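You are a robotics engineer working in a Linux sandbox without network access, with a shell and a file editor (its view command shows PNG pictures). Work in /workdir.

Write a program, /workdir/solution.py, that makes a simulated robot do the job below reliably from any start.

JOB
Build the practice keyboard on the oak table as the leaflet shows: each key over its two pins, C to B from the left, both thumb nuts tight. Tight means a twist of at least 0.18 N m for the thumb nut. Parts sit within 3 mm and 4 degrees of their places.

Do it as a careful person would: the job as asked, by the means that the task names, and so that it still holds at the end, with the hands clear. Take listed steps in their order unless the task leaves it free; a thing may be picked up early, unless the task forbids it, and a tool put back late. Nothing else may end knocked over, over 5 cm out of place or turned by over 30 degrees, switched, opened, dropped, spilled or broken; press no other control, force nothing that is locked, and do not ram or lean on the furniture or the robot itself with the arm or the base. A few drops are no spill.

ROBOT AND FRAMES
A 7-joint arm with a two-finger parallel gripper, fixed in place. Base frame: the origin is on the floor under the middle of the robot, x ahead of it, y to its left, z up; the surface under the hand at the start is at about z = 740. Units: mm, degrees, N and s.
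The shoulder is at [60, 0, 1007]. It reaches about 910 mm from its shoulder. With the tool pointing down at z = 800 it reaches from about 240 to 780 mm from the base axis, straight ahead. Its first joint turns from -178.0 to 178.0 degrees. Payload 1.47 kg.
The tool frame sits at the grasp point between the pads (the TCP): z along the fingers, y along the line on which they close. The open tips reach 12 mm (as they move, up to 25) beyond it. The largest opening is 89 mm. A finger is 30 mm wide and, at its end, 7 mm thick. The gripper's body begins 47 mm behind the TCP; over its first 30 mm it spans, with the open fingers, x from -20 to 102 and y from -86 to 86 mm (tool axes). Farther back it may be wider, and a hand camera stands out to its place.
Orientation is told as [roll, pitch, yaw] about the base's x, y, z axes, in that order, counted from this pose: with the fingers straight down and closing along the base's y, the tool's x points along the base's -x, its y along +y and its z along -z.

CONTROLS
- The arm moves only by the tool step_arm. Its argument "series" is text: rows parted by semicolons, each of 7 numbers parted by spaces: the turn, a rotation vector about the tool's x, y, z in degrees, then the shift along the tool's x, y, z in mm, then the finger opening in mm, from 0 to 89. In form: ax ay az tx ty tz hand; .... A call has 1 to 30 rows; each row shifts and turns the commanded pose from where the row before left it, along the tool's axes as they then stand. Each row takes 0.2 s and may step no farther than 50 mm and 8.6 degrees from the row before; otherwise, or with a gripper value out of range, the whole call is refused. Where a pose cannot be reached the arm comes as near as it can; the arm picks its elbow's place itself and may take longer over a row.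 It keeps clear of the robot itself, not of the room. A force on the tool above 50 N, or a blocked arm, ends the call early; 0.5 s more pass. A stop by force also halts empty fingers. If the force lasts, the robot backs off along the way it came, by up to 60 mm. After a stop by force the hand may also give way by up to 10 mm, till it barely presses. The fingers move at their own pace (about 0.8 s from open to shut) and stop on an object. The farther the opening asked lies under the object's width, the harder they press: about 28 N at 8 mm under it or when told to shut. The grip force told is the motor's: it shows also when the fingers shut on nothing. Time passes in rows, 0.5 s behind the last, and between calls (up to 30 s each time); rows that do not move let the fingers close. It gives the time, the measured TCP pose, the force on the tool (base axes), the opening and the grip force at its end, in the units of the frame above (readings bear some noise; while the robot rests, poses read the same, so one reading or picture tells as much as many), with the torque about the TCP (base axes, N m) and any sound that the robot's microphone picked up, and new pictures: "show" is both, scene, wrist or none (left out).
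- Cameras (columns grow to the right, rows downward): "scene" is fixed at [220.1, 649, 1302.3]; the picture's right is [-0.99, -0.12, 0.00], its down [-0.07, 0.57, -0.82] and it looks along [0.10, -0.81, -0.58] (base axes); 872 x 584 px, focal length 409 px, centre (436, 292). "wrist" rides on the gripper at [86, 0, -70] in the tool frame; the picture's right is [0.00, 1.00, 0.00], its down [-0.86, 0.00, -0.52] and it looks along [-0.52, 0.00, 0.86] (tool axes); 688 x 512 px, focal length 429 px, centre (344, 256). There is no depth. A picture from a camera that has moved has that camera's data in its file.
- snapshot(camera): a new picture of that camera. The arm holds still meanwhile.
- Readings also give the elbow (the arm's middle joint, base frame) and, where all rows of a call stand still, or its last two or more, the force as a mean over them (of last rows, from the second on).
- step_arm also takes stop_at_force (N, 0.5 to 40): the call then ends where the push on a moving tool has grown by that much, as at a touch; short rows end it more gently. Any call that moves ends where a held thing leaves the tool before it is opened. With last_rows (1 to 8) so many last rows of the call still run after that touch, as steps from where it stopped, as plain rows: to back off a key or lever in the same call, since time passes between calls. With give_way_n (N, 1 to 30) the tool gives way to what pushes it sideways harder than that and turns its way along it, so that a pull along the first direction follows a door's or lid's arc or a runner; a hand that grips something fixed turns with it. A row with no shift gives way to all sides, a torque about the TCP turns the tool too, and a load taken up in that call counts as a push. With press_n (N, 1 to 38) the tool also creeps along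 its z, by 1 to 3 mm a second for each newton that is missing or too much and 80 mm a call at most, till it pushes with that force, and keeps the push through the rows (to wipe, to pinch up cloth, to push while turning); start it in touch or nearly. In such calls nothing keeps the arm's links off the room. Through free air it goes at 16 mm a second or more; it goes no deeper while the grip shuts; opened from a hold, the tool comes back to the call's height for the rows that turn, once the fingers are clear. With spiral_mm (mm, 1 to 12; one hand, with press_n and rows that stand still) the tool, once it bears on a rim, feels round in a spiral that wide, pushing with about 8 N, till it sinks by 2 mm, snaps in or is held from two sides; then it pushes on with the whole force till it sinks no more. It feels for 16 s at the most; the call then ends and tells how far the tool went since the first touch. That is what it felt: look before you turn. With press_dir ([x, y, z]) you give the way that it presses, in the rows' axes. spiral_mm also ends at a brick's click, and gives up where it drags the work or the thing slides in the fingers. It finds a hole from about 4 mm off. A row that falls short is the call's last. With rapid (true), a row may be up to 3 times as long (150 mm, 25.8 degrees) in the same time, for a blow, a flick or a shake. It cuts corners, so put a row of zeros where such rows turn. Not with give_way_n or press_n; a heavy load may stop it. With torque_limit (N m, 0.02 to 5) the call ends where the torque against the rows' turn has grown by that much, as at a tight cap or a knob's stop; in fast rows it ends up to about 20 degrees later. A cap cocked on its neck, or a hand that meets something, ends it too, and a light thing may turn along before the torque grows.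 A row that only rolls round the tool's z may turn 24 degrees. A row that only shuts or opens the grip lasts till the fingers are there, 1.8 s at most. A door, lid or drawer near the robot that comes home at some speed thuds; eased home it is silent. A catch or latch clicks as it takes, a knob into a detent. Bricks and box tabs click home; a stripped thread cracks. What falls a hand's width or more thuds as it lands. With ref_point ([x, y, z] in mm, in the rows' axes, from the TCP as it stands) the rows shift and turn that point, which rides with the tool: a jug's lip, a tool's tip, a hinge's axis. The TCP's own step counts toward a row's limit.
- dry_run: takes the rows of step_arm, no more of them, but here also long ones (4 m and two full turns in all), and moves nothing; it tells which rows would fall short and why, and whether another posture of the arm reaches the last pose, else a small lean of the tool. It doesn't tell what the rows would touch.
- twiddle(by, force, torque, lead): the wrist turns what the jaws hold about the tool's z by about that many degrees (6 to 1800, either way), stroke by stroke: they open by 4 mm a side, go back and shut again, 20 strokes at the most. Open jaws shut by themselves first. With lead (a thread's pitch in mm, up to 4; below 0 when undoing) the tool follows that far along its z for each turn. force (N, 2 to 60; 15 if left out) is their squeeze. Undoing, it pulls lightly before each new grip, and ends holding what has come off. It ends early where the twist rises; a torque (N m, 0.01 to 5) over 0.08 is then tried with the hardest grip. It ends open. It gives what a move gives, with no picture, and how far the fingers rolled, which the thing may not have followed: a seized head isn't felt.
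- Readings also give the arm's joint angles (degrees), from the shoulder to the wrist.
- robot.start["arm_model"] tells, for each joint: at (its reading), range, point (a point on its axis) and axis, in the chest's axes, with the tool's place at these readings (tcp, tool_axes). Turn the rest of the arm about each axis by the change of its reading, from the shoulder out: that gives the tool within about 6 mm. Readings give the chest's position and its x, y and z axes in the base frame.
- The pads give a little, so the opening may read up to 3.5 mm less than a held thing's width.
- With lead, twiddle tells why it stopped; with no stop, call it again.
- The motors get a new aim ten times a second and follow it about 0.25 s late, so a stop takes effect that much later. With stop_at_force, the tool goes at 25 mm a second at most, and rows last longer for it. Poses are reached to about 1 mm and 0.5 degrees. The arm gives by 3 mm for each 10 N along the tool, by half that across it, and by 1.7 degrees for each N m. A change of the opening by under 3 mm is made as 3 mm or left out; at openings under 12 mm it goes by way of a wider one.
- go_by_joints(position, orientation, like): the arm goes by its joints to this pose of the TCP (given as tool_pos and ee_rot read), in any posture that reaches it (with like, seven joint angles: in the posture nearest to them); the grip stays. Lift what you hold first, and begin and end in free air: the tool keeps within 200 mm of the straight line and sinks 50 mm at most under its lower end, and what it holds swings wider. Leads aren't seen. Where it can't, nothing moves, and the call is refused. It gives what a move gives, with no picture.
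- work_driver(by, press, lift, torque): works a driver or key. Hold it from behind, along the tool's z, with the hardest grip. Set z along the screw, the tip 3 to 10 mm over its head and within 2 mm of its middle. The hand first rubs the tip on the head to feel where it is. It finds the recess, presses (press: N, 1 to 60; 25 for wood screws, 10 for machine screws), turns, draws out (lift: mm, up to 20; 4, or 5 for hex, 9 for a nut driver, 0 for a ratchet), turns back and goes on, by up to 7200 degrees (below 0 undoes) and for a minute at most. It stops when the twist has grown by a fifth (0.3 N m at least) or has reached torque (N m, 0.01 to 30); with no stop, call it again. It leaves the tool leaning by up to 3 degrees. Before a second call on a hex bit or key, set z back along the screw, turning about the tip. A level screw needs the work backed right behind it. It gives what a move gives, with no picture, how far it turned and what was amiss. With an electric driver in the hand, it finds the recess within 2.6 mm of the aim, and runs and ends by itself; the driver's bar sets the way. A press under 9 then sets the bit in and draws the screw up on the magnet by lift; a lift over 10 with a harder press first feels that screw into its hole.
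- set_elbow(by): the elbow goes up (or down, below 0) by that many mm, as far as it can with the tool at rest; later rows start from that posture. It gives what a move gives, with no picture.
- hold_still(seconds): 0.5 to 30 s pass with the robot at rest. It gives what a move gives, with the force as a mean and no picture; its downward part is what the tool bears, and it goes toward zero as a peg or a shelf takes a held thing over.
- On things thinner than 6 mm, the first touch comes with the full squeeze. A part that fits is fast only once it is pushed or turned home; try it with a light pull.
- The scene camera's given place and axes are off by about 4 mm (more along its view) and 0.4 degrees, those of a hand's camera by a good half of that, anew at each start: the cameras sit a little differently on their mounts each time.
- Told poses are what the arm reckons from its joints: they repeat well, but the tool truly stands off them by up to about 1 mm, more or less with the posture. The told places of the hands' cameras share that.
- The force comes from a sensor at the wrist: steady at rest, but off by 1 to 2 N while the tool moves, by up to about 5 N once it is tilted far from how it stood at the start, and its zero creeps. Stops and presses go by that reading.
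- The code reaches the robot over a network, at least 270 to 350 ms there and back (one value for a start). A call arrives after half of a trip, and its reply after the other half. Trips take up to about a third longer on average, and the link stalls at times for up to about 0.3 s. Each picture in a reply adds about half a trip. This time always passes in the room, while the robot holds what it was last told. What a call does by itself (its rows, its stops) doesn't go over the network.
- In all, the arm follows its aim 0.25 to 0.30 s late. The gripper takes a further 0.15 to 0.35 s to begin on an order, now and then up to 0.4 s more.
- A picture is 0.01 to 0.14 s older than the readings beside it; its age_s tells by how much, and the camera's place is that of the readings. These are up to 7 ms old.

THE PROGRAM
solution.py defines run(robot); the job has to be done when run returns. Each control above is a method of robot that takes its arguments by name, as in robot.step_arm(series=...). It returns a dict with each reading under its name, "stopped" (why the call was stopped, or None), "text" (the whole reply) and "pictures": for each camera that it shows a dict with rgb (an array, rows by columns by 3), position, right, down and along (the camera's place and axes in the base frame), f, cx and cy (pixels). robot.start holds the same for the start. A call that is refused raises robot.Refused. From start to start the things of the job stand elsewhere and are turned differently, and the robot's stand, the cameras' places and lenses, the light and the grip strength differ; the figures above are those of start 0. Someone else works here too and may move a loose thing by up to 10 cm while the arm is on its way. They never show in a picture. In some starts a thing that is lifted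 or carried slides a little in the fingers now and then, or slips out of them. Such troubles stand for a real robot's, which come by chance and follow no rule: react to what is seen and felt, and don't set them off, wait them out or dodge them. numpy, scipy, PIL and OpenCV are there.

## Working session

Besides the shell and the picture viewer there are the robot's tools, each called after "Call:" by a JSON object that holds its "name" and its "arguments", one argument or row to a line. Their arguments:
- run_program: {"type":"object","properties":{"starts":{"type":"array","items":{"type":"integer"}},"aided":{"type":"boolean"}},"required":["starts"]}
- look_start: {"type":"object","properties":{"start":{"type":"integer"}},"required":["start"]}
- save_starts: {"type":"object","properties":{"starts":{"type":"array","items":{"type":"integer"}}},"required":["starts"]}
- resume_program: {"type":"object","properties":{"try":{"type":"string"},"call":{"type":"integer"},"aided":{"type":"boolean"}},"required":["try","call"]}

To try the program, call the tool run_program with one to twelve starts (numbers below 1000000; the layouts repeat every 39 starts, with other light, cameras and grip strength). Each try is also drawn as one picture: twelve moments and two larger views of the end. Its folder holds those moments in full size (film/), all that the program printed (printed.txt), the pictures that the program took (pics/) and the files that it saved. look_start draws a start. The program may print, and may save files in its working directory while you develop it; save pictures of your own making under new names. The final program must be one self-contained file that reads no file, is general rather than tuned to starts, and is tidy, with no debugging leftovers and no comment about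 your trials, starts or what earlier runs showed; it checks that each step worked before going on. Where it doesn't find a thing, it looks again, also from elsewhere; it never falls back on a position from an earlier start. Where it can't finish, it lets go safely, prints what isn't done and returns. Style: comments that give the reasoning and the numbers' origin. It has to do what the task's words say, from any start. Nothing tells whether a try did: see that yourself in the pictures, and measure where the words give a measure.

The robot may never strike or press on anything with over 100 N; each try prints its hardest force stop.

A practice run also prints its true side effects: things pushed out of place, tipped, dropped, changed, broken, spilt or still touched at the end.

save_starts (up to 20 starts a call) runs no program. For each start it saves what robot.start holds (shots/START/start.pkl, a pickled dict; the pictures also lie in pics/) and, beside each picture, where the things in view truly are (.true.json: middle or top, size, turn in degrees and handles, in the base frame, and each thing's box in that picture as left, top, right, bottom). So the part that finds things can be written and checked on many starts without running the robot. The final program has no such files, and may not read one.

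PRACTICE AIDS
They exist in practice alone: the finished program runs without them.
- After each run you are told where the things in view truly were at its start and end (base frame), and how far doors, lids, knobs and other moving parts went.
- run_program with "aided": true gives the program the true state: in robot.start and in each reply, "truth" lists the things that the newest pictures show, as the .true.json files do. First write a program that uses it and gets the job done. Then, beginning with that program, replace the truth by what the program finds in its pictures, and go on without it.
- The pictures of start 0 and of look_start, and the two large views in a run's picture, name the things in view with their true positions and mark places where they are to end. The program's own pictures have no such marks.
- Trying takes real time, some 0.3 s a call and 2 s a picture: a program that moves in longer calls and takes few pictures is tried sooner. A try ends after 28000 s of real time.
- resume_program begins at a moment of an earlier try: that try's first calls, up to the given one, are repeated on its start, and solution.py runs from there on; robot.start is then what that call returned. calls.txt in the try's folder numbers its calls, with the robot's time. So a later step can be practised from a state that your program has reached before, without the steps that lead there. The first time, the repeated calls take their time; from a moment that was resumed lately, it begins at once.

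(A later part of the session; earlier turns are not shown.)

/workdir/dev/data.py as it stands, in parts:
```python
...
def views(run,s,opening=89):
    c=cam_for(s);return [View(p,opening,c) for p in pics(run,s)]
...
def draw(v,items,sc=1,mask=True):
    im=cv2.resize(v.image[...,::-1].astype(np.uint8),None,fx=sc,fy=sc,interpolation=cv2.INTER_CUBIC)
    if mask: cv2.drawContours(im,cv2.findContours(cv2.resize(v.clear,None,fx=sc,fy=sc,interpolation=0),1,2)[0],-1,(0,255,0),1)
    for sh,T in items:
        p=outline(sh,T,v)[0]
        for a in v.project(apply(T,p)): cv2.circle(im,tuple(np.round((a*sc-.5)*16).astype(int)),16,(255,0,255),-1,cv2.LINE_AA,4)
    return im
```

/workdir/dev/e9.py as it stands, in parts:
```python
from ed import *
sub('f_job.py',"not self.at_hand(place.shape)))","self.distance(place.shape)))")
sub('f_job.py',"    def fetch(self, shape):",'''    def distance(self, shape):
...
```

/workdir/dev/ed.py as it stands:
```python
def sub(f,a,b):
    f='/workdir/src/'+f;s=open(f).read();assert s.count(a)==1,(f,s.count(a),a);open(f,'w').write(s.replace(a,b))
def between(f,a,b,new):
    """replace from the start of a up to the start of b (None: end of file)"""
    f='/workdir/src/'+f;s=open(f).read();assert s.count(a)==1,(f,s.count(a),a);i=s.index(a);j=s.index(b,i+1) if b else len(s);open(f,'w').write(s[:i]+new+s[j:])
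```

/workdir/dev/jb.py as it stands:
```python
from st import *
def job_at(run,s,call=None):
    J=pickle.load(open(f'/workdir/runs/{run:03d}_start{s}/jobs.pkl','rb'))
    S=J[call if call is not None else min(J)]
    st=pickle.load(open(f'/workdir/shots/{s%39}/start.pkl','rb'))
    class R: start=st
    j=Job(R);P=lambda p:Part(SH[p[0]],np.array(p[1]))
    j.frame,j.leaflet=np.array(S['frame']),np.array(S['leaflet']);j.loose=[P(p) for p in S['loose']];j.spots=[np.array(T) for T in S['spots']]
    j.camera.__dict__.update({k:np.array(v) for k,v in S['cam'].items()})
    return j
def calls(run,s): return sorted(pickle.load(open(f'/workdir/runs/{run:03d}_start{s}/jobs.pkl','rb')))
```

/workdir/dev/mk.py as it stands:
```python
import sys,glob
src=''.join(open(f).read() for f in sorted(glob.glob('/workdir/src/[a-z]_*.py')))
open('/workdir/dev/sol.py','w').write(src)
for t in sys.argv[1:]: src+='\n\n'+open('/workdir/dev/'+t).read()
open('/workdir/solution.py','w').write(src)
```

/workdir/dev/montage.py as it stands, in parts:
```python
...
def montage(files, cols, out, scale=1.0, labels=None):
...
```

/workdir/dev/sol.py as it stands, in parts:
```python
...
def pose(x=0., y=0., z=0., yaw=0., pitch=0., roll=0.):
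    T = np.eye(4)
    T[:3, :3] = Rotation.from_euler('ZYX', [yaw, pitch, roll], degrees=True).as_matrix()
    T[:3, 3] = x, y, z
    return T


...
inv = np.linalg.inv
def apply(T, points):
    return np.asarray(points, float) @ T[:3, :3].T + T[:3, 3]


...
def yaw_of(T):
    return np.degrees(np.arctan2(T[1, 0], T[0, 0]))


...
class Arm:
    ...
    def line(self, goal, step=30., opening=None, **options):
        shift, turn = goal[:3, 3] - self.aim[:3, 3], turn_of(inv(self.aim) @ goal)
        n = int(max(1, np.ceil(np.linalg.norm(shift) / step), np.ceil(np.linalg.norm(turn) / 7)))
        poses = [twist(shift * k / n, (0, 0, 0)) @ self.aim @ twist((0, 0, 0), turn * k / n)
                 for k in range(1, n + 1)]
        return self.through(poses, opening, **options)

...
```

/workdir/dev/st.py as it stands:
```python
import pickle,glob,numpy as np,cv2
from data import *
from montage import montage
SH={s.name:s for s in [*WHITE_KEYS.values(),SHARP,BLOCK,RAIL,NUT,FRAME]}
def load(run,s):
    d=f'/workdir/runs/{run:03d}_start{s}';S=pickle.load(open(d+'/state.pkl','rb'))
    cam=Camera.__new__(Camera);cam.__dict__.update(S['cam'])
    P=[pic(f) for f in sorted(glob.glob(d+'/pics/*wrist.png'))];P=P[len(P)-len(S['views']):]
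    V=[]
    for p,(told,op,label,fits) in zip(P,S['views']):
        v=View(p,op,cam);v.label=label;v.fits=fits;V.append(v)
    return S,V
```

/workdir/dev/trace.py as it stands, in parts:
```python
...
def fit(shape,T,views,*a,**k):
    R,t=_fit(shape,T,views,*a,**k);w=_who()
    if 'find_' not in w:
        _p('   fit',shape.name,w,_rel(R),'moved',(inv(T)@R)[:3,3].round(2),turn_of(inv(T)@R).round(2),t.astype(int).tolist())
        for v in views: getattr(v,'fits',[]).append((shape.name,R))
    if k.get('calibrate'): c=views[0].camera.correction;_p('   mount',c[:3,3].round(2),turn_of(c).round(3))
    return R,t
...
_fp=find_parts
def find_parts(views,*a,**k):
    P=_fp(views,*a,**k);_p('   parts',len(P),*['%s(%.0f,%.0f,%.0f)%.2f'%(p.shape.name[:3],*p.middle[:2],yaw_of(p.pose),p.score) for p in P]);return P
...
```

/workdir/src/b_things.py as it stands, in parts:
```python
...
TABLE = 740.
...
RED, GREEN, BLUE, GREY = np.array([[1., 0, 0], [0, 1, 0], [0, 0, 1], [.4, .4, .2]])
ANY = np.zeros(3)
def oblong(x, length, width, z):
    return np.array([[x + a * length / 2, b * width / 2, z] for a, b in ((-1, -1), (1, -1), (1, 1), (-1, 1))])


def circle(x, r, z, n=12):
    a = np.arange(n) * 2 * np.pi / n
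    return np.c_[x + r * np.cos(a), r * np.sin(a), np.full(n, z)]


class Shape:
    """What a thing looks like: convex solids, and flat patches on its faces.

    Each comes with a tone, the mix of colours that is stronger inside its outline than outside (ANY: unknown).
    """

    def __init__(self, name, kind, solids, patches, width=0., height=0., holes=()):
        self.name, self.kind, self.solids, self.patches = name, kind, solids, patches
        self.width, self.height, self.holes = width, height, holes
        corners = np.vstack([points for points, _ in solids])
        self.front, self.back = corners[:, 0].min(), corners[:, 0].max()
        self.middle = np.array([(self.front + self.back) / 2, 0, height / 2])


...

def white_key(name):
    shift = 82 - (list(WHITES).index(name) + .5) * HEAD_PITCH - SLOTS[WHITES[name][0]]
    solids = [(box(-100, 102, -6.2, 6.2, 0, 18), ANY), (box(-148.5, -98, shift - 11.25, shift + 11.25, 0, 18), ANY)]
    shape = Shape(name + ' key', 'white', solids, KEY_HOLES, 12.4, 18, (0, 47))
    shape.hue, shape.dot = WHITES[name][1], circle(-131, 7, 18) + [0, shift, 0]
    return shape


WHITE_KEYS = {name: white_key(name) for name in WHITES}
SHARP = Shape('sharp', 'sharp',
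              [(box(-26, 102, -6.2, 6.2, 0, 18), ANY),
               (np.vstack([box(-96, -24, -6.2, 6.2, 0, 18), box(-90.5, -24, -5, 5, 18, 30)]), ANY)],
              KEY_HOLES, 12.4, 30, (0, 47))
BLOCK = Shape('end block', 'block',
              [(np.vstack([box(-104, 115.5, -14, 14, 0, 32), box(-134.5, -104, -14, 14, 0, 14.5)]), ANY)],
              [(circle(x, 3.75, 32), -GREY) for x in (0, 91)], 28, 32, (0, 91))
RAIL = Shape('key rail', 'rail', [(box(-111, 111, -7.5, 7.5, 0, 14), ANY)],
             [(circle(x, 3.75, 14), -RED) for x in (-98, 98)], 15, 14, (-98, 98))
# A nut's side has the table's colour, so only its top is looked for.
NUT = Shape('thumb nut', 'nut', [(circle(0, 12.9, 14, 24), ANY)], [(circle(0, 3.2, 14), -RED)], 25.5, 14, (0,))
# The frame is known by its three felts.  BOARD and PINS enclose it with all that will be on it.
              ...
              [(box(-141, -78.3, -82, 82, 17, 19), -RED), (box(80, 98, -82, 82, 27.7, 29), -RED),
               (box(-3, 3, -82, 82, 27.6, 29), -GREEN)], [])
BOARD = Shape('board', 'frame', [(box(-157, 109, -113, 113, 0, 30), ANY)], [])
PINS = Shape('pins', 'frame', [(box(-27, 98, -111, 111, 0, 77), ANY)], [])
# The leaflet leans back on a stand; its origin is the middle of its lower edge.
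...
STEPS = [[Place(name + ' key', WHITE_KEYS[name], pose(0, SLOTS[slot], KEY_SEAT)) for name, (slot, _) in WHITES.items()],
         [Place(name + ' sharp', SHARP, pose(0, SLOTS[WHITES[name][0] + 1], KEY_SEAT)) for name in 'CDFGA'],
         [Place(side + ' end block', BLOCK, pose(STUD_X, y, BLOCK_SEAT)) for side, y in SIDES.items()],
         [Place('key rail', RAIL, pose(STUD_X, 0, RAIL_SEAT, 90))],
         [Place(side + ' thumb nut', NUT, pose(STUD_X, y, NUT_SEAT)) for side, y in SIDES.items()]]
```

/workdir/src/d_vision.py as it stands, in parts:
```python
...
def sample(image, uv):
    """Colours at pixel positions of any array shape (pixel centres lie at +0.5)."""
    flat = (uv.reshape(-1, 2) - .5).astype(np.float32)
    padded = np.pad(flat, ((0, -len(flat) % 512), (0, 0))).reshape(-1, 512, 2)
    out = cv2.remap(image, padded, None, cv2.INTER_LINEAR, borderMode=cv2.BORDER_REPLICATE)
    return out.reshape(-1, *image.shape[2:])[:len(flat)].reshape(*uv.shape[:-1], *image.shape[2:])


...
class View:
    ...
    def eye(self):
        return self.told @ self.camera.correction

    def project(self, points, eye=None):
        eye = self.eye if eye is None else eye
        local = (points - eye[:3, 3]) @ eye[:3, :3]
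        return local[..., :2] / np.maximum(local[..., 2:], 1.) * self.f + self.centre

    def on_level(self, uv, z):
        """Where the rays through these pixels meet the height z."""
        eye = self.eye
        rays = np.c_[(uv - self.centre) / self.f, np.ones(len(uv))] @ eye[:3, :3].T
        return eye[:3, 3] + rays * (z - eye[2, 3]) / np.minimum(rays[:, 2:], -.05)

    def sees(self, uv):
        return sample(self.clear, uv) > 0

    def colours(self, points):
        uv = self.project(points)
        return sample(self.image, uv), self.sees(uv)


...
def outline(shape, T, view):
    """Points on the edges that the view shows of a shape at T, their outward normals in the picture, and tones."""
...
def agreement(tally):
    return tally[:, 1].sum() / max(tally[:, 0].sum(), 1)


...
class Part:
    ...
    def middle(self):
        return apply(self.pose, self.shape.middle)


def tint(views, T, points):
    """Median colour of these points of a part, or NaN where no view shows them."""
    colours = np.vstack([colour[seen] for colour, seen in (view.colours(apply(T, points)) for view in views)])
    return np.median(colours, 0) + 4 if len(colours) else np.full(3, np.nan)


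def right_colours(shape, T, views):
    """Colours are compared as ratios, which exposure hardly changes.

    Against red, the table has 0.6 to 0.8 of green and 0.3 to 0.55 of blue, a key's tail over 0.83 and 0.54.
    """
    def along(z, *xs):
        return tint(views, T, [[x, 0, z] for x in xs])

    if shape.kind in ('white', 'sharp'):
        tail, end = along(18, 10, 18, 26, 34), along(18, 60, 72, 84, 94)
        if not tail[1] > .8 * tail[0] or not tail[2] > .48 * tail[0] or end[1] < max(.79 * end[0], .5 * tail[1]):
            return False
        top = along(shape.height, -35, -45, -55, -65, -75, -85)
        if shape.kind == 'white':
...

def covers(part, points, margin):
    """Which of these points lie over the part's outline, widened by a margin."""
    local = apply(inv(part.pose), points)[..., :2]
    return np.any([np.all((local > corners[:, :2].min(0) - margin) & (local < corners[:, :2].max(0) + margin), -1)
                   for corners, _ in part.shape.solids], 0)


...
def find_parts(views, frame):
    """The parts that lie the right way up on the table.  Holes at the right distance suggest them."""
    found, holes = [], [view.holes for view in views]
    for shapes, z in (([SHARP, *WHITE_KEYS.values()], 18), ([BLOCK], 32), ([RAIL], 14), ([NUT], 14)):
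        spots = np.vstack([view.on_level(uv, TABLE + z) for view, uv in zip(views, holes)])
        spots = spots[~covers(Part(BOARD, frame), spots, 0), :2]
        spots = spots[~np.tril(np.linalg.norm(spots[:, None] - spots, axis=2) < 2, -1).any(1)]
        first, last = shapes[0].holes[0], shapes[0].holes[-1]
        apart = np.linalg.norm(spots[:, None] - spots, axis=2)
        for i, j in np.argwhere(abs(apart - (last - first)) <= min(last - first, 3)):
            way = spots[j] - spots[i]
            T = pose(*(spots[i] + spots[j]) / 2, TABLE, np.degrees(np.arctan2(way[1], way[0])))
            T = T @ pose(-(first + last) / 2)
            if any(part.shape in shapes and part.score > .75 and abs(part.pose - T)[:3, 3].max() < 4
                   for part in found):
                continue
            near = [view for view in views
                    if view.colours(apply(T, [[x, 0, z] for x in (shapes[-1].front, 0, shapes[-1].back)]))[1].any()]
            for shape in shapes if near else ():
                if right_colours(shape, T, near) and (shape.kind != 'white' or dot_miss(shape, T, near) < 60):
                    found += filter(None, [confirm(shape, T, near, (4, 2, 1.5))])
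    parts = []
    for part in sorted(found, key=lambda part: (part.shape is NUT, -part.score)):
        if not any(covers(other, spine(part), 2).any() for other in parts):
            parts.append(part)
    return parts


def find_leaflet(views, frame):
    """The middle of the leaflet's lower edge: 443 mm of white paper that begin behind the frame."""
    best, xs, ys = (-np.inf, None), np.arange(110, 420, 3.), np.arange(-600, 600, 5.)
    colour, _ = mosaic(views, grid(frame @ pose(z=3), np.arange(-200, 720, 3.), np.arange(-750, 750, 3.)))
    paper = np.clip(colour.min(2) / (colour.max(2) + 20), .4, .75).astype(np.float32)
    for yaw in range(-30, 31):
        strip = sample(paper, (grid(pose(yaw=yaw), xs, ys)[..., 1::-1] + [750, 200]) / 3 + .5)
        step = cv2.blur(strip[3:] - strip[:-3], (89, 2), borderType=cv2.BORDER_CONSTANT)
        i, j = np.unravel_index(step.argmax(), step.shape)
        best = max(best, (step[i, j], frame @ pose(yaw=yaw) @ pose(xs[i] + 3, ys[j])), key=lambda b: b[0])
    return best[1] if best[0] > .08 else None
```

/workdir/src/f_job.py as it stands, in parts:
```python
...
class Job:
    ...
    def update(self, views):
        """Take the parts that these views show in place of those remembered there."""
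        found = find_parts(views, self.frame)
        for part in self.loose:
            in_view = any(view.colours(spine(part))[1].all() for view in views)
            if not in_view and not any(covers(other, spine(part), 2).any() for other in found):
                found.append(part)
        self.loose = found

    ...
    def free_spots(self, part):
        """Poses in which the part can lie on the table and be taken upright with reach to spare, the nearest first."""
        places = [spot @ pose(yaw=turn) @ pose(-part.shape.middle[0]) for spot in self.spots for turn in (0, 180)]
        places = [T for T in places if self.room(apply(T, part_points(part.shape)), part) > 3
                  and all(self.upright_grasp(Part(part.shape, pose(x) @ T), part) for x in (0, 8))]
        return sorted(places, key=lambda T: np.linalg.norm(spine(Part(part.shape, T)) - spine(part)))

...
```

View /workdir/view/a.png

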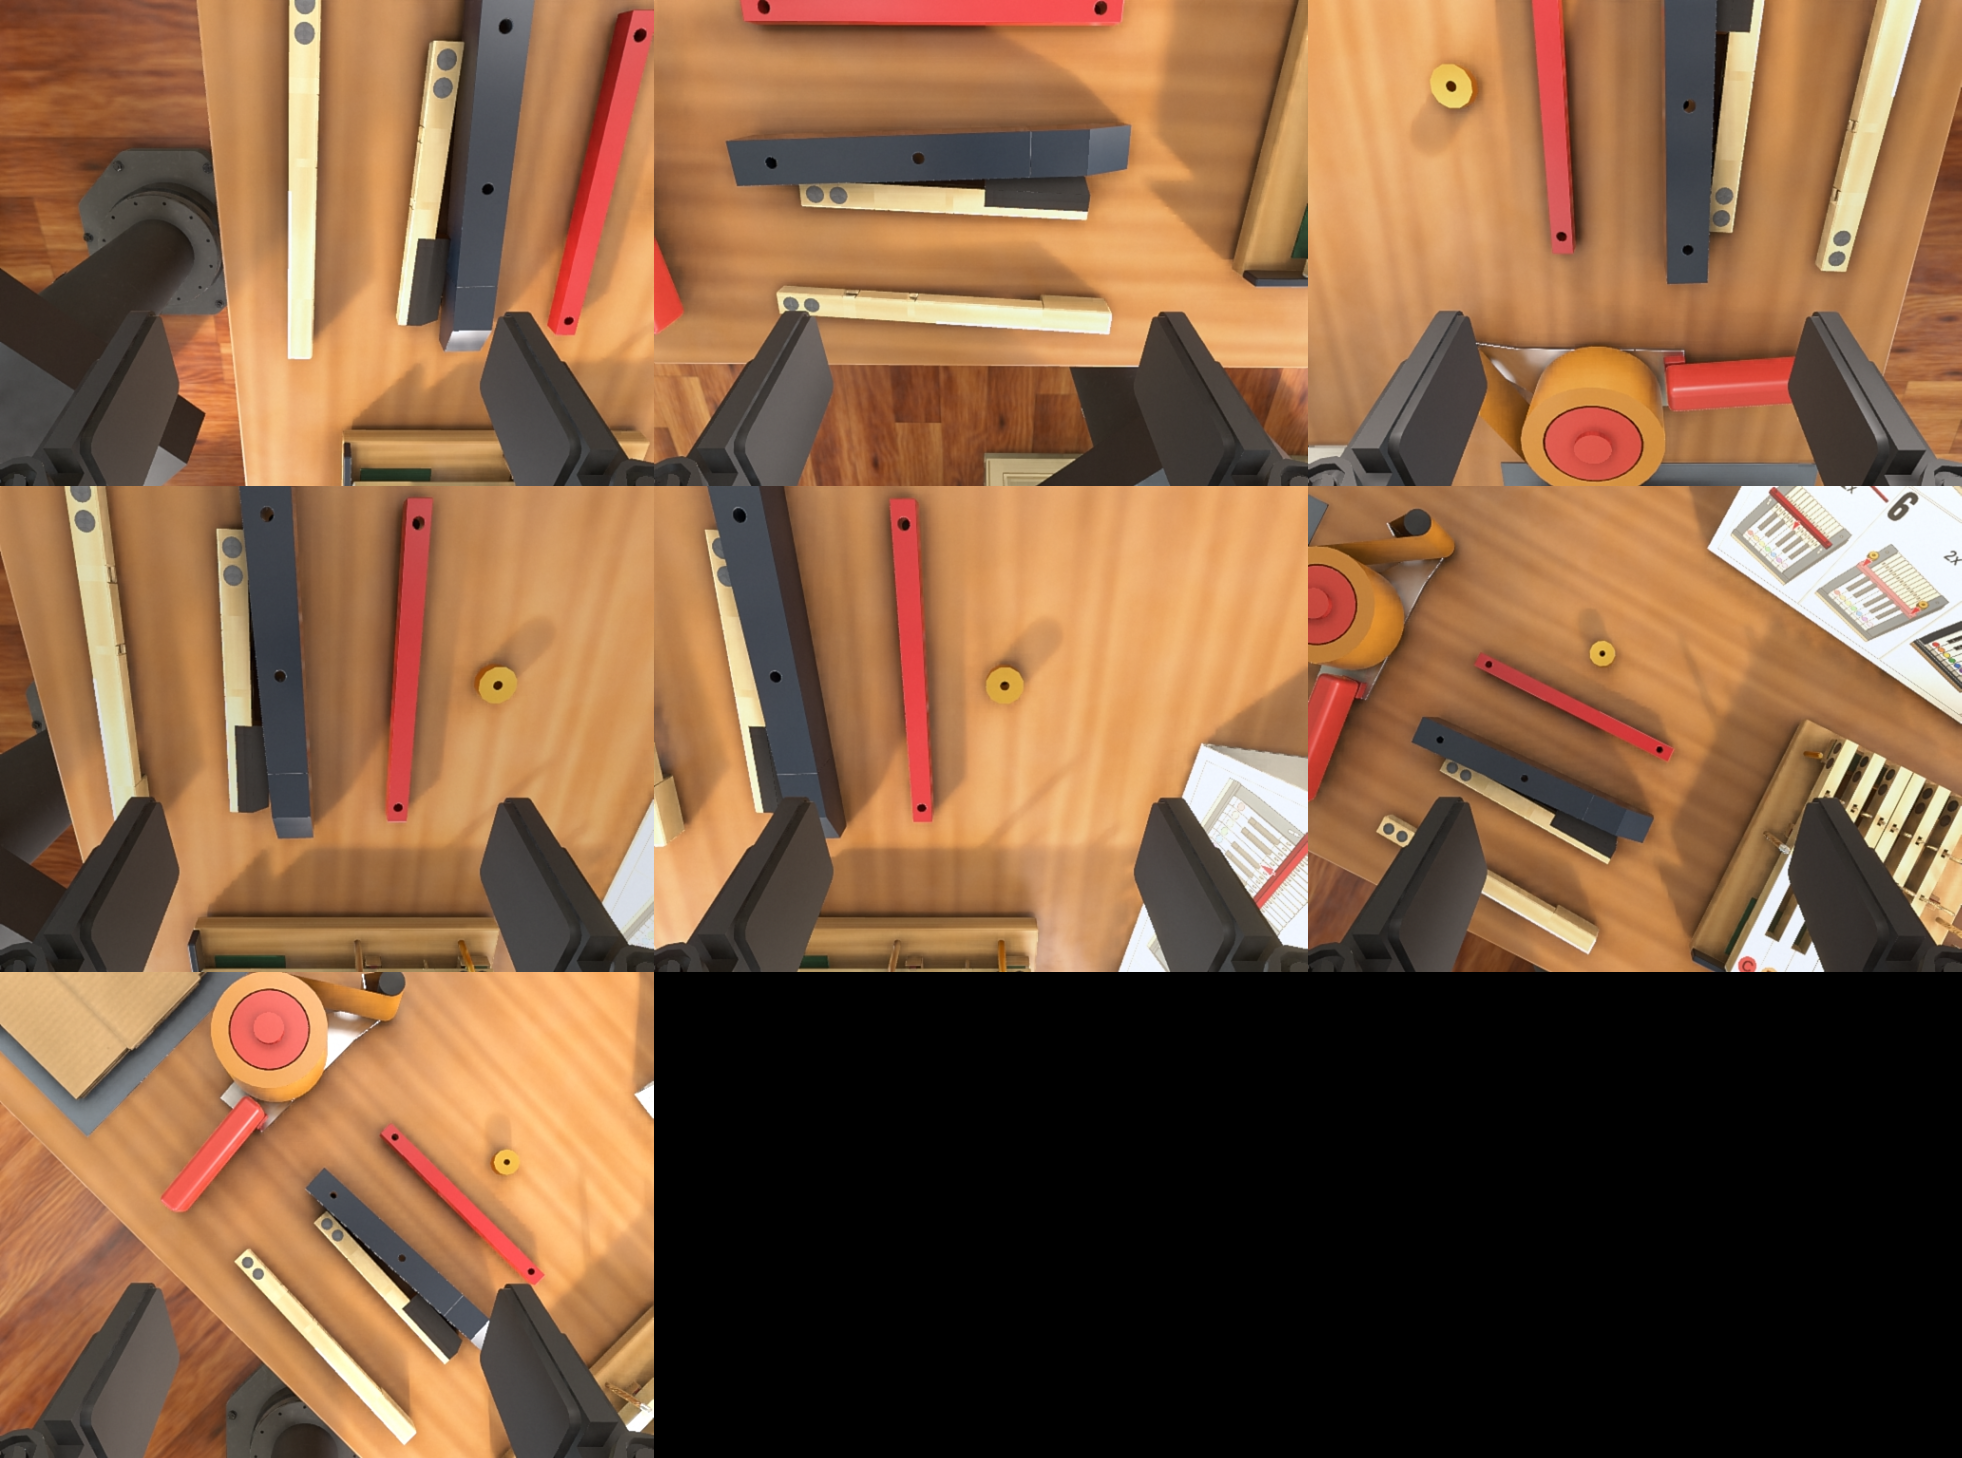

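```bash
cd /workdir/dev; cat > /tmp/e.py <<'E'
from ed import *
between('b_things.py','class Shape:','def white_key','''def on_sides(profile):
    """The same patch on both sides of a key's tail, from its outline in x and height."""
    return [(np.c_[profile[:, 0], np.full(len(profile), y), profile[:, 1]], -GREY) for y in (-6.2, 6.2)]


class Shape:
    """What a thing looks like: convex solids, and flat marks on its faces.  The marks that face up are its patches.

    Each comes with a tone, the mix of colours that is stronger inside its outline than outside (ANY: unknown).
    """

    def __init__(self, name, kind, solids, marks=(), holes=()):
        self.name, self.kind, self.solids, self.marks, self.holes = name, kind, solids, marks, holes
        self.upright, self.quarters = self, 0
        self.corners, body = np.vstack([points for points, _ in solids]), solids[0][0]
        (self.front, _, _), (self.back, _, self.height) = self.corners.min(0), self.corners.max(0)
        self.width, self.middle = np.ptp(body[:, 1]), np.array([(self.front + self.back) / 2, 0, self.height / 2])
        self.patches = [mark for mark in marks if mark[0][:, 2].min() > body[:, 2].max() - 1]


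@cache
def rolled(shape, quarters):
    """The shape as it lies after rolling over to its right by so many quarter turns."""
    if not quarters:
        return shape
    turn = pose(roll=90 * quarters)
    across = apply(turn, shape.solids[0][0])[:, 1]
    T = pose(0, -(across.min() + across.max()) / 2, -apply(turn, shape.corners)[:, 2].min()) @ turn
    fallen = Shape(shape.name, shape.kind, *([(apply(T, points), tone) for points, tone in pieces]
                                             for pieces in (shape.solids, shape.marks)))
    fallen.upright, fallen.quarters, fallen.turn = shape, quarters, T
    return fallen


# Two slots go through each key, and two lead weights show on its sides.
KEY_MARKS = [(oblong(x, length, 3.7, z), -GREY) for z in (0, 18) for x, length in ((0, 5), (47, 8.6))] \\
    + [mark for x in (76.5, 92.5) for mark in on_sides(circle(x, 6.2, 0) + [0, 9, 0])]


''')
sub('b_things.py',"KEY_HOLES, 12.4, 18, (0, 47))","KEY_MARKS, (0, 47))")
sub('b_things.py',"KEY_HOLES, 12.4, 30, (0, 47))","KEY_MARKS + on_sides(oblong(-60, 72, 18, 0) + [0, 21, 0]), (0, 47))")
sub('b_things.py',"[(circle(x, 3.75, 32), -GREY) for x in (0, 91)], 28, 32, (0, 91))","[(circle(x, 3.75, z), -GREY) for z in (0, 32) for x in (0, 91)], (0, 91))")
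sub('b_things.py',"[(circle(x, 3.75, 14), -RED) for x in (-98, 98)], 15, 14, (-98, 98))","[(circle(x, 3.75, 14), -RED) for x in (-98, 98)], (-98, 98))")
sub('b_things.py',"-RED)], 25.5, 14, (0,))","-RED)], (0,))")
sub('b_things.py',"""-GREEN)], [])""","-GREEN)])")
sub('b_things.py',"0, 30), ANY)], [])","0, 30), ANY)])")
sub('b_things.py',"0, 77), ANY)], [])","0, 77), ANY)])")
sub('b_things.py',"self.upright, self.quarters = self, 0","self.upright, self.quarters, self.turn = self, 0, np.eye(4)")
sub('d_vision.py',"def find_leaflet(views, frame):",'''def ridges(view):
    """How clear an edge (0 to 1) runs within a pixel of each place in the picture."""
    smooth = cv2.GaussianBlur(view.image, (0, 0), .8)
    slope = np.hypot(*np.gradient(smooth, axis=(0, 1))).max(2)
    return cv2.GaussianBlur(np.clip(slope / 4 - .5, 0, 1) * view.clear, (0, 0), .8)


def straight_edges(views):
    """The ends of straight, roughly level edges that stand clear of the table, triangulated from the views."""
    slopes = [np.stack(np.gradient(cv2.GaussianBlur(view.image, (0, 0), 1), axis=(1, 0)), -1) for view in views]
    heights = TABLE + np.array([(a, b) for a, b in product(np.arange(-6, 110, 2.), repeat=2) if abs(a - b) < 50])
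    edges = []
    for view in views:
        lines = [cv2.createLineSegmentDetector().detect(channel.astype(np.uint8))[0]
                 for channel in (view.image[..., 0], view.image[..., 2])]
        for ends in np.vstack([found for found in lines if found is not None]).reshape(-1, 2, 2) + .5:
            if np.linalg.norm(ends[1] - ends[0]) < 45 or not view.sees(np.linspace(*ends, 5)).all():
                continue
            # Try all heights for the two ends: at the right ones every view has the same change of colour there.
            a, b = (view.on_level(np.tile(end, (len(heights), 1)), z[:, None]) for end, z in zip(ends, heights.T))
            points, changes = np.linspace(a, b, 12)[1:-1], []
            for other, slope in zip(views, slopes):
                uv = other.project(points)
                across = (uv[-1] - uv[0])[:, ::-1] * [1, -1] / np.linalg.norm(uv[-1] - uv[0], axis=1)[:, None]
                change = sum(sample(np.ascontiguousarray(slope[..., k]), uv) * across[:, k, None] for k in (0, 1))
                changes.append(change * other.sees(uv)[..., None])
            own = changes[views.index(view)]
            match = sum(np.minimum((change * own).sum(2) / ((own ** 2).sum(2) + 4), 1.2) for change in changes).mean(0)
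            best = match.argmax()
            if match[best] > 2 and heights[best].mean() > TABLE + 8:
                edges.append(np.array([a[best], b[best]]))
    return edges


def find_leaflet(views, frame):''')
E
PYTHONPATH=. python /tmp/e.py; python mk.py trace.py; cat > f1.py <<'E'
from st import *
import time
S,V=load(21,8);V=V[6:]
t=time.time();E=straight_edges(V[-4:]);print(len(E),time.time()-t)
v=V[-1];im=draw(v,[],2,False)
for e in E:
    a,b=(v.project(e)*2).astype(int);cv2.line(im,tuple(a),tuple(b),(255,0,255),1);cv2.putText(im,'%d,%d'%tuple(e[:,2]-740),tuple((a+b)//2),0,.4,(255,255,0),1)
cv2.imwrite('/workdir/view/a.png',im)
E
python f1.py
```

```text
106 2.999863862991333
```

View /workdir/view/a.png

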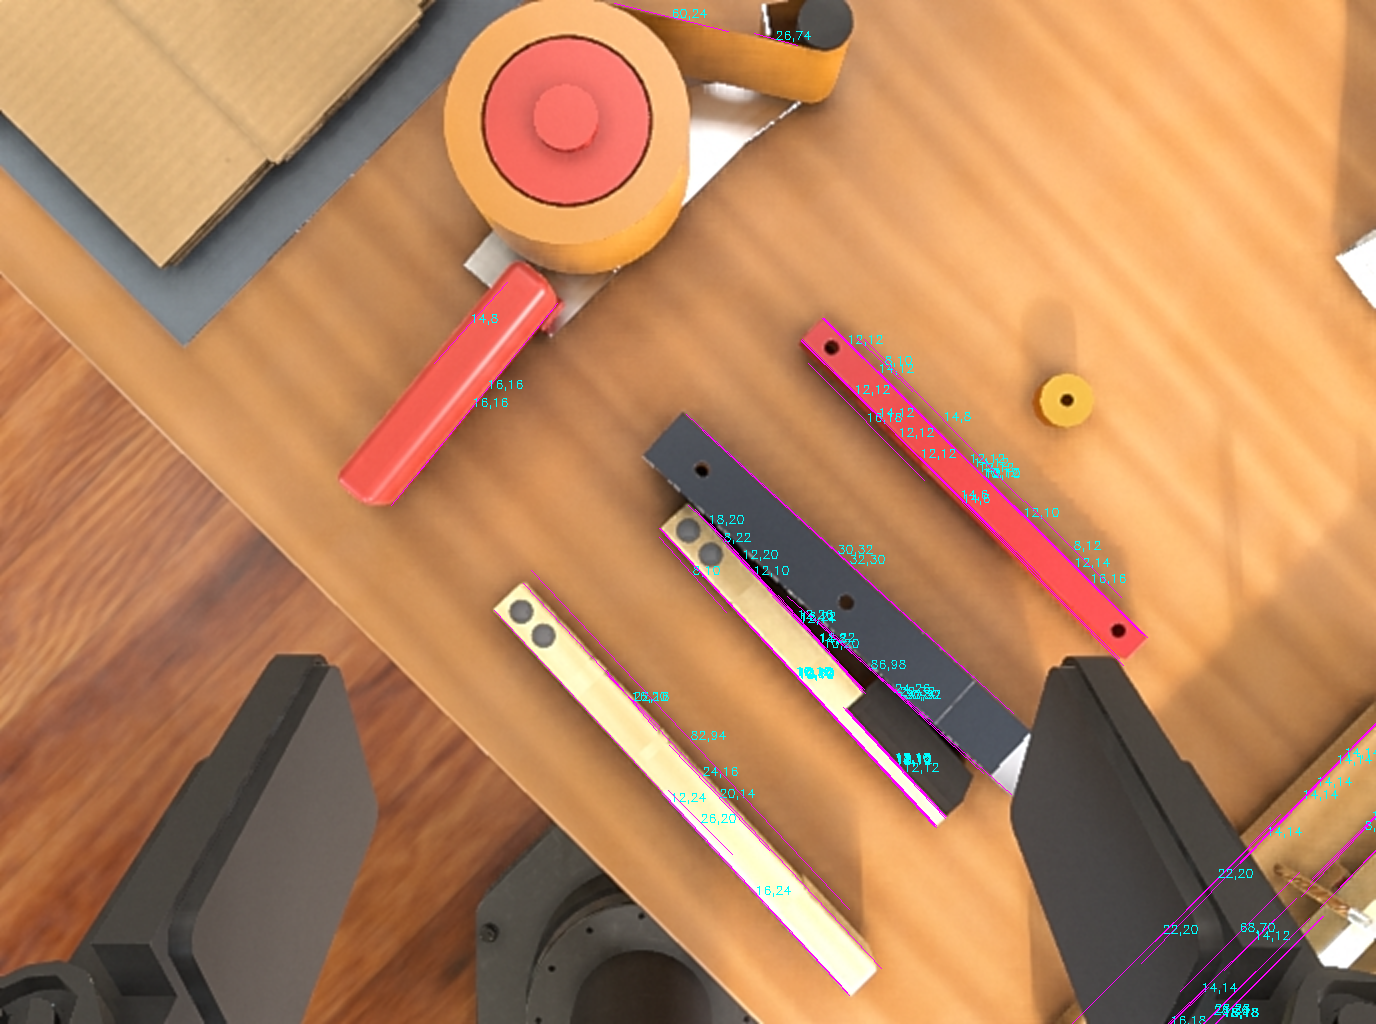

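```bash
cd /workdir/dev; cat > /tmp/e.py <<'E'
from ed import *
sub('b_things.py',"""        self.patches = [mark for mark in marks if mark[0][:, 2].min() > body[:, 2].max() - 1]
""","""        self.top = body[:, 2].max()
        self.patches = [mark for mark in marks if mark[0][:, 2].min() > self.top - 1]
        # Lying on a head that stands proud, it sinks about the head's rear edge till its back end is on the table.
        edge = solids[-1][0][:, 0].max()
        self.rest = pose(edge, pitch=np.degrees(np.arctan2(body[:, 2].min(), self.back - edge))) @ pose(-edge)
""")
sub('d_vision.py',"""        return apply(self.pose, self.shape.middle)
""","""        return apply(self.pose, self.shape.middle)

    @property
    def flat(self):
        \"\"\"Whether it lies on the bare table with both ends.\"\"\"
        z, front = apply(self.pose, self.shape.corners)[:, 2], self.shape.corners[:, 0] < self.shape.middle[0]
        return max(z[front].min(), z[~front].min()) < TABLE + 6 and abs(self.pose[2, 1]) < .2

    def holds(self, points, margin=0.):
        \"\"\"Which of these points lie inside it, or within the margin (one for each of its axes, if need be).\"\"\"
        local = apply(inv(self.pose), points)
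        return np.any([np.all((local > corners.min(0) - margin) & (local < corners.max(0) + margin), -1)
                       for corners, _ in self.shape.solids], 0)

    def covers(self, points, margin):
        return self.holds(points, np.array([margin, margin, np.inf]))

    @property
    def spine(self):
        shape = self.shape
        return apply(self.pose, [[x, 0, shape.top - 6] for x in np.linspace(shape.front + 8, shape.back - 8, 30)])
""")
between('d_vision.py','def covers(part','def find_parts','')
between('d_vision.py','def find_leaflet','def find_leaflet' if 0 else "    best, xs, ys = (-np.inf",'''def askew(way, frame):
    """The angle between a direction and the nearest of the frame's axes."""
    return abs((np.degrees(np.arctan2(way[1], way[0])) - yaw_of(frame) + 45) % 90 - 45)


def likeness(shape, T, tally, views):
    """How well a fitted shape, lying any way up, accounts for what the views show."""
    solids, patches = tally[:len(shape.solids)], tally[len(shape.solids):]
    r, g, b = tint(views, T, [[x, 0, shape.top] for x in (-12, 10, 18, 26, 34, 60)])
    if not {'rail': g < .6 * r, 'block': b > .8 * r}.get(shape.kind, g > .8 * r and b > .48 * r):
        return 0.
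    score = agreement(solids) + (.4 * (agreement(patches) - .5) if patches[:, 0].sum() > 10 else 0)
    if shape.kind == 'white':   # the ivory on its top is bluer than the wood under it
        blue = []
        for z, way in ((18, 1), (0, -1)):
            face = T @ shape.turn @ pose(-70, 0, z)
            facing = [view for view in views if way * apply(inv(face), view.eye[:3, 3])[2] > 50]
            r, _, b = tint(facing, face, [[x, 0, 0] for x in range(-45, 40, 5)])
            blue.append(way * (b / r - .72))
        score += np.clip(blue, -.1, .1)[~np.isnan(blue)].sum()
    return score


def find_fallen(views, shapes, known, frame):
    """Long parts of these shapes that lie any way up, on the table or on other things.

    Edges that belong to nothing known suggest them.  On the frame only what lies askew is told from the rest.
    """
    def accounted_for(points, margin):
        on_frame = Part(BOARD, frame).covers(points, 6).mean() > .8 and askew(points[-1] - points[0], frame) < 2.5
        return on_frame or any(part.holds(points, margin).mean() > .6 for part in known)

    edges, maps, found = [], [ridges(view) for view in views], []
    for ends in sorted(straight_edges(views), key=lambda ends: -np.linalg.norm(ends[1] - ends[0])):
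        if not accounted_for(np.linspace(*ends, 10), np.array([5, 3, 12])) \\
                and not any(np.linalg.norm(apply(inv(edge), ends)[:, 1:] * [1, .5], axis=1).max() < 2.5 for edge in edges):
            dx, dy, dz = ends[1] - ends[0]
            edges.append(pose(*ends.mean(0), *np.degrees([np.arctan2(dy, dx), -np.arctan2(dz, np.hypot(dx, dy))])))
    for upright in shapes:
        best = (.7, None)
        for quarters in range(2 if upright is RAIL else 4):
            shape, guesses = rolled(upright, quarters), []
            slides = np.arange(shape.front + 20, shape.back - 20, 3.)
            for edge, turn, side in product(edges, (0, 180), (-.5, .5)):
                T = edge @ pose(yaw=turn) @ pose(0, side * shape.width, -shape.top)
                hits, count = 0, 0
                for view, ridge in zip(views, maps):
                    uv = view.project(apply(T, outline(shape, T, view)[0] - slides[:, None, None] * [1, 0, 0]))
                    if uv.size:
                        hits, count = hits + sample(ridge, uv).sum(1), count + view.sees(uv).sum(1)
                share = np.zeros(len(slides)) + hits / (count + 100)
                guesses.append((share.max(), T @ pose(-slides[share.argmax()])))
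            guesses = [T for _, T in sorted(guesses, key=lambda guess: -guess[0])
                       if not accounted_for(Part(shape, T).spine, 0)]
            for T in guesses[:8]:
                T, tally = fit(shape, T, views, [10, 5, 8, 5, 4, 3], (6, 3, 1.5))
                part = Part(shape, T, likeness(shape, T, tally, views))
                if tally[:, 0].sum() > 150 and part.spine[:, 2].min() > TABLE and not accounted_for(part.spine, 0):
                    best = max(best, (part.score, part), key=lambda pair: pair[0])
        part = best[1]
        if part and part.flat:
            level = pose(*part.pose[:2, 3], TABLE, yaw_of(part.pose)) @ part.shape.rest
            part.pose = fit(part.shape, level, views)[0]
        if part:
            found, known = found + [part], known + [part]
    return found


def find_leaflet(views, frame):
    """The middle of the leaflet's lower edge: 443 mm of white paper that begin behind the frame."""
''')
sub('d_vision.py',"""    colours = np.vstack([colour[seen] for colour, seen in (view.colours(apply(T, points)) for view in views)])
    return np.median(colours, 0) + 4 if len(colours) else np.full(3, np.nan)""","""    colours = [c for colour, seen in (view.colours(apply(T, points)) for view in views) for c in colour[seen]]
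    return np.median(colours, 0) + 4 if colours else np.full(3, np.nan)""")
import re
for f in ('d_vision.py','f_job.py'):
    p='/workdir/src/'+f;s=open(p).read()
    s=s.replace('covers(other, spine(part), 2)','other.covers(part.spine, 2)').replace('covers(Part(BOARD, frame), spots, 0)','Part(BOARD, frame).covers(spots, 0)').replace('spine(Part(part.shape, T))','Part(part.shape, T).spine').replace('spine(part)','part.spine')
    open(p,'w').write(s)
E
PYTHONPATH=. python /tmp/e.py; python mk.py trace.py; cat > f1.py <<'E'
from jb import *
import time,sol
def show(P): return ['%s q%d (%.0f %.0f %.1f | %.0f %.1f %.1f) %.2f %s'%(p.shape.name,p.shape.quarters,*p.middle,*Rotation.from_matrix(p.pose[:3,:3]).as_euler('ZYX',degrees=True),p.score,'flat' if p.flat else 'RAISED') for p in P]
def test(run,s,idx,shapes,nbuilt,verbose=False):
    S,V=load(run,s);V=[V[i] for i in idx];F=S['frame']
    built=[Part(p.shape,F@p.pose) for p in sum(STEPS,[])[:nbuilt]]
    P=find_parts(V,F);t=time.time()
    if verbose:
        def lk(shape,T,tally,views):
            r=real(shape,T,tally,views);print('   ',show([Part(shape,T,r)])[0],tally.astype(int).tolist());return r
        real=sol.likeness;sol.likeness=lk
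    Q=find_fallen(V,shapes,P+built,F);print(run,s,len(P),show(Q),'%.1fs'%(time.time()-t))
    if verbose: sol.likeness=real
    return V,Q
if __name__=='__main__':
    test(21,8,[-4,-3,-2,-1],[WHITE_KEYS['B'],SHARP],6)
    test(21,8,[-2,-1],[WHITE_KEYS['B'],SHARP],6)
    test(20,10,[58,59],[RAIL],14)
E
python f1.py
```

```text
21 8 3 ['B key q3 (60 483 747.5 | 133 2.9 0.0) 1.26 flat'] 7.9s
21 8 3 ['B key q3 (60 483 747.5 | 133 2.9 0.0) 1.27 flat', 'sharp q1 (122 541 746.2 | 132 -0.0 -0.0) 0.79 flat'] 2.6s
20 10 0 ['key rail q1 (254 223 747.5 | -43 0.0 -0.0) 0.99 flat'] 0.9s
```

```bash
cd /workdir/dev; python - <<'E'
from f1 import *
import io,contextlib
b=io.StringIO()
with contextlib.redirect_stdout(b): V,Q=test(21,8,[-4,-3,-2,-1],[WHITE_KEYS['B'],SHARP],6,True)
L=[l for l in b.getvalue().split('\n') if 'sharp' in l or 'B key q1' in l]
print('\n'.join(sorted(L,key=lambda l:-float(l.split(') ')[1].split()[0]))[:9]))
V2,Q=test(21,8,[-2,-1],[WHITE_KEYS['B'],SHARP],6)
S,V=load(21,8);v=V[6]
p=Q[1];T,_=fit(p.shape,p.pose,[v]);im=draw(v,[(p.shape,T)],4,False)
uv=(v.project(p.middle)*4).astype(int);a=im[max(uv[1]-160,0):uv[1]+160,max(uv[0]-700,0):uv[0]+700]
S,V=load(20,10);v=V[58];im=draw(v,[],4,False);b=im[900:1220,600:2000]
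montage([a,b],1,'/workdir/view/a.png')
E
```

```text
    B key q1 (59 483 756.2 | 133 2.2 1.2) 0.88 RAISED [[204, 200], [72, 15], [56, 56], [48, 48]]
    B key q1 (59 483 756.6 | 133 2.5 1.2) 0.88 RAISED [[204, 198], [70, 15], [56, 56], [48, 48]]
    B key q1 (59 483 756.2 | 133 2.2 1.1) 0.87 RAISED [[204, 199], [72, 14], [56, 56], [48, 48]]
    B key q1 (59 483 756.1 | 133 2.2 1.1) 0.87 RAISED [[204, 199], [72, 14], [56, 56], [48, 48]]
    B key q1 (140 521 748.6 | 132 -0.7 2.7) 0.81 flat [[332, 220], [79, 8], [96, 86], [96, 84]]
    B key q1 (60 483 756.4 | -47 -2.1 -6.2) 0.76 RAISED [[205, 179], [63, 44], [36, 2], [40, 4]]
    B key q1 (60 483 756.8 | -47 -2.1 -3.8) 0.75 RAISED [[206, 181], [62, 39], [36, 2], [40, 4]]
    sharp q1 (122 540 744.5 | 132 -0.2 5.7) 0.59 flat [[232, 128], [156, 101], [96, 86], [96, 85], [269, 54]]
    sharp q1 (122 540 744.6 | 132 -0.1 6.1) 0.58 flat [[232, 126], [156, 101], [96, 86], [96, 85], [269, 57]]
21 8 3 ['B key q3 (60 483 747.5 | 133 2.9 0.0) 1.27 flat', 'sharp q1 (122 541 746.2 | 132 -0.0 -0.0) 0.79 flat'] 2.6s
```

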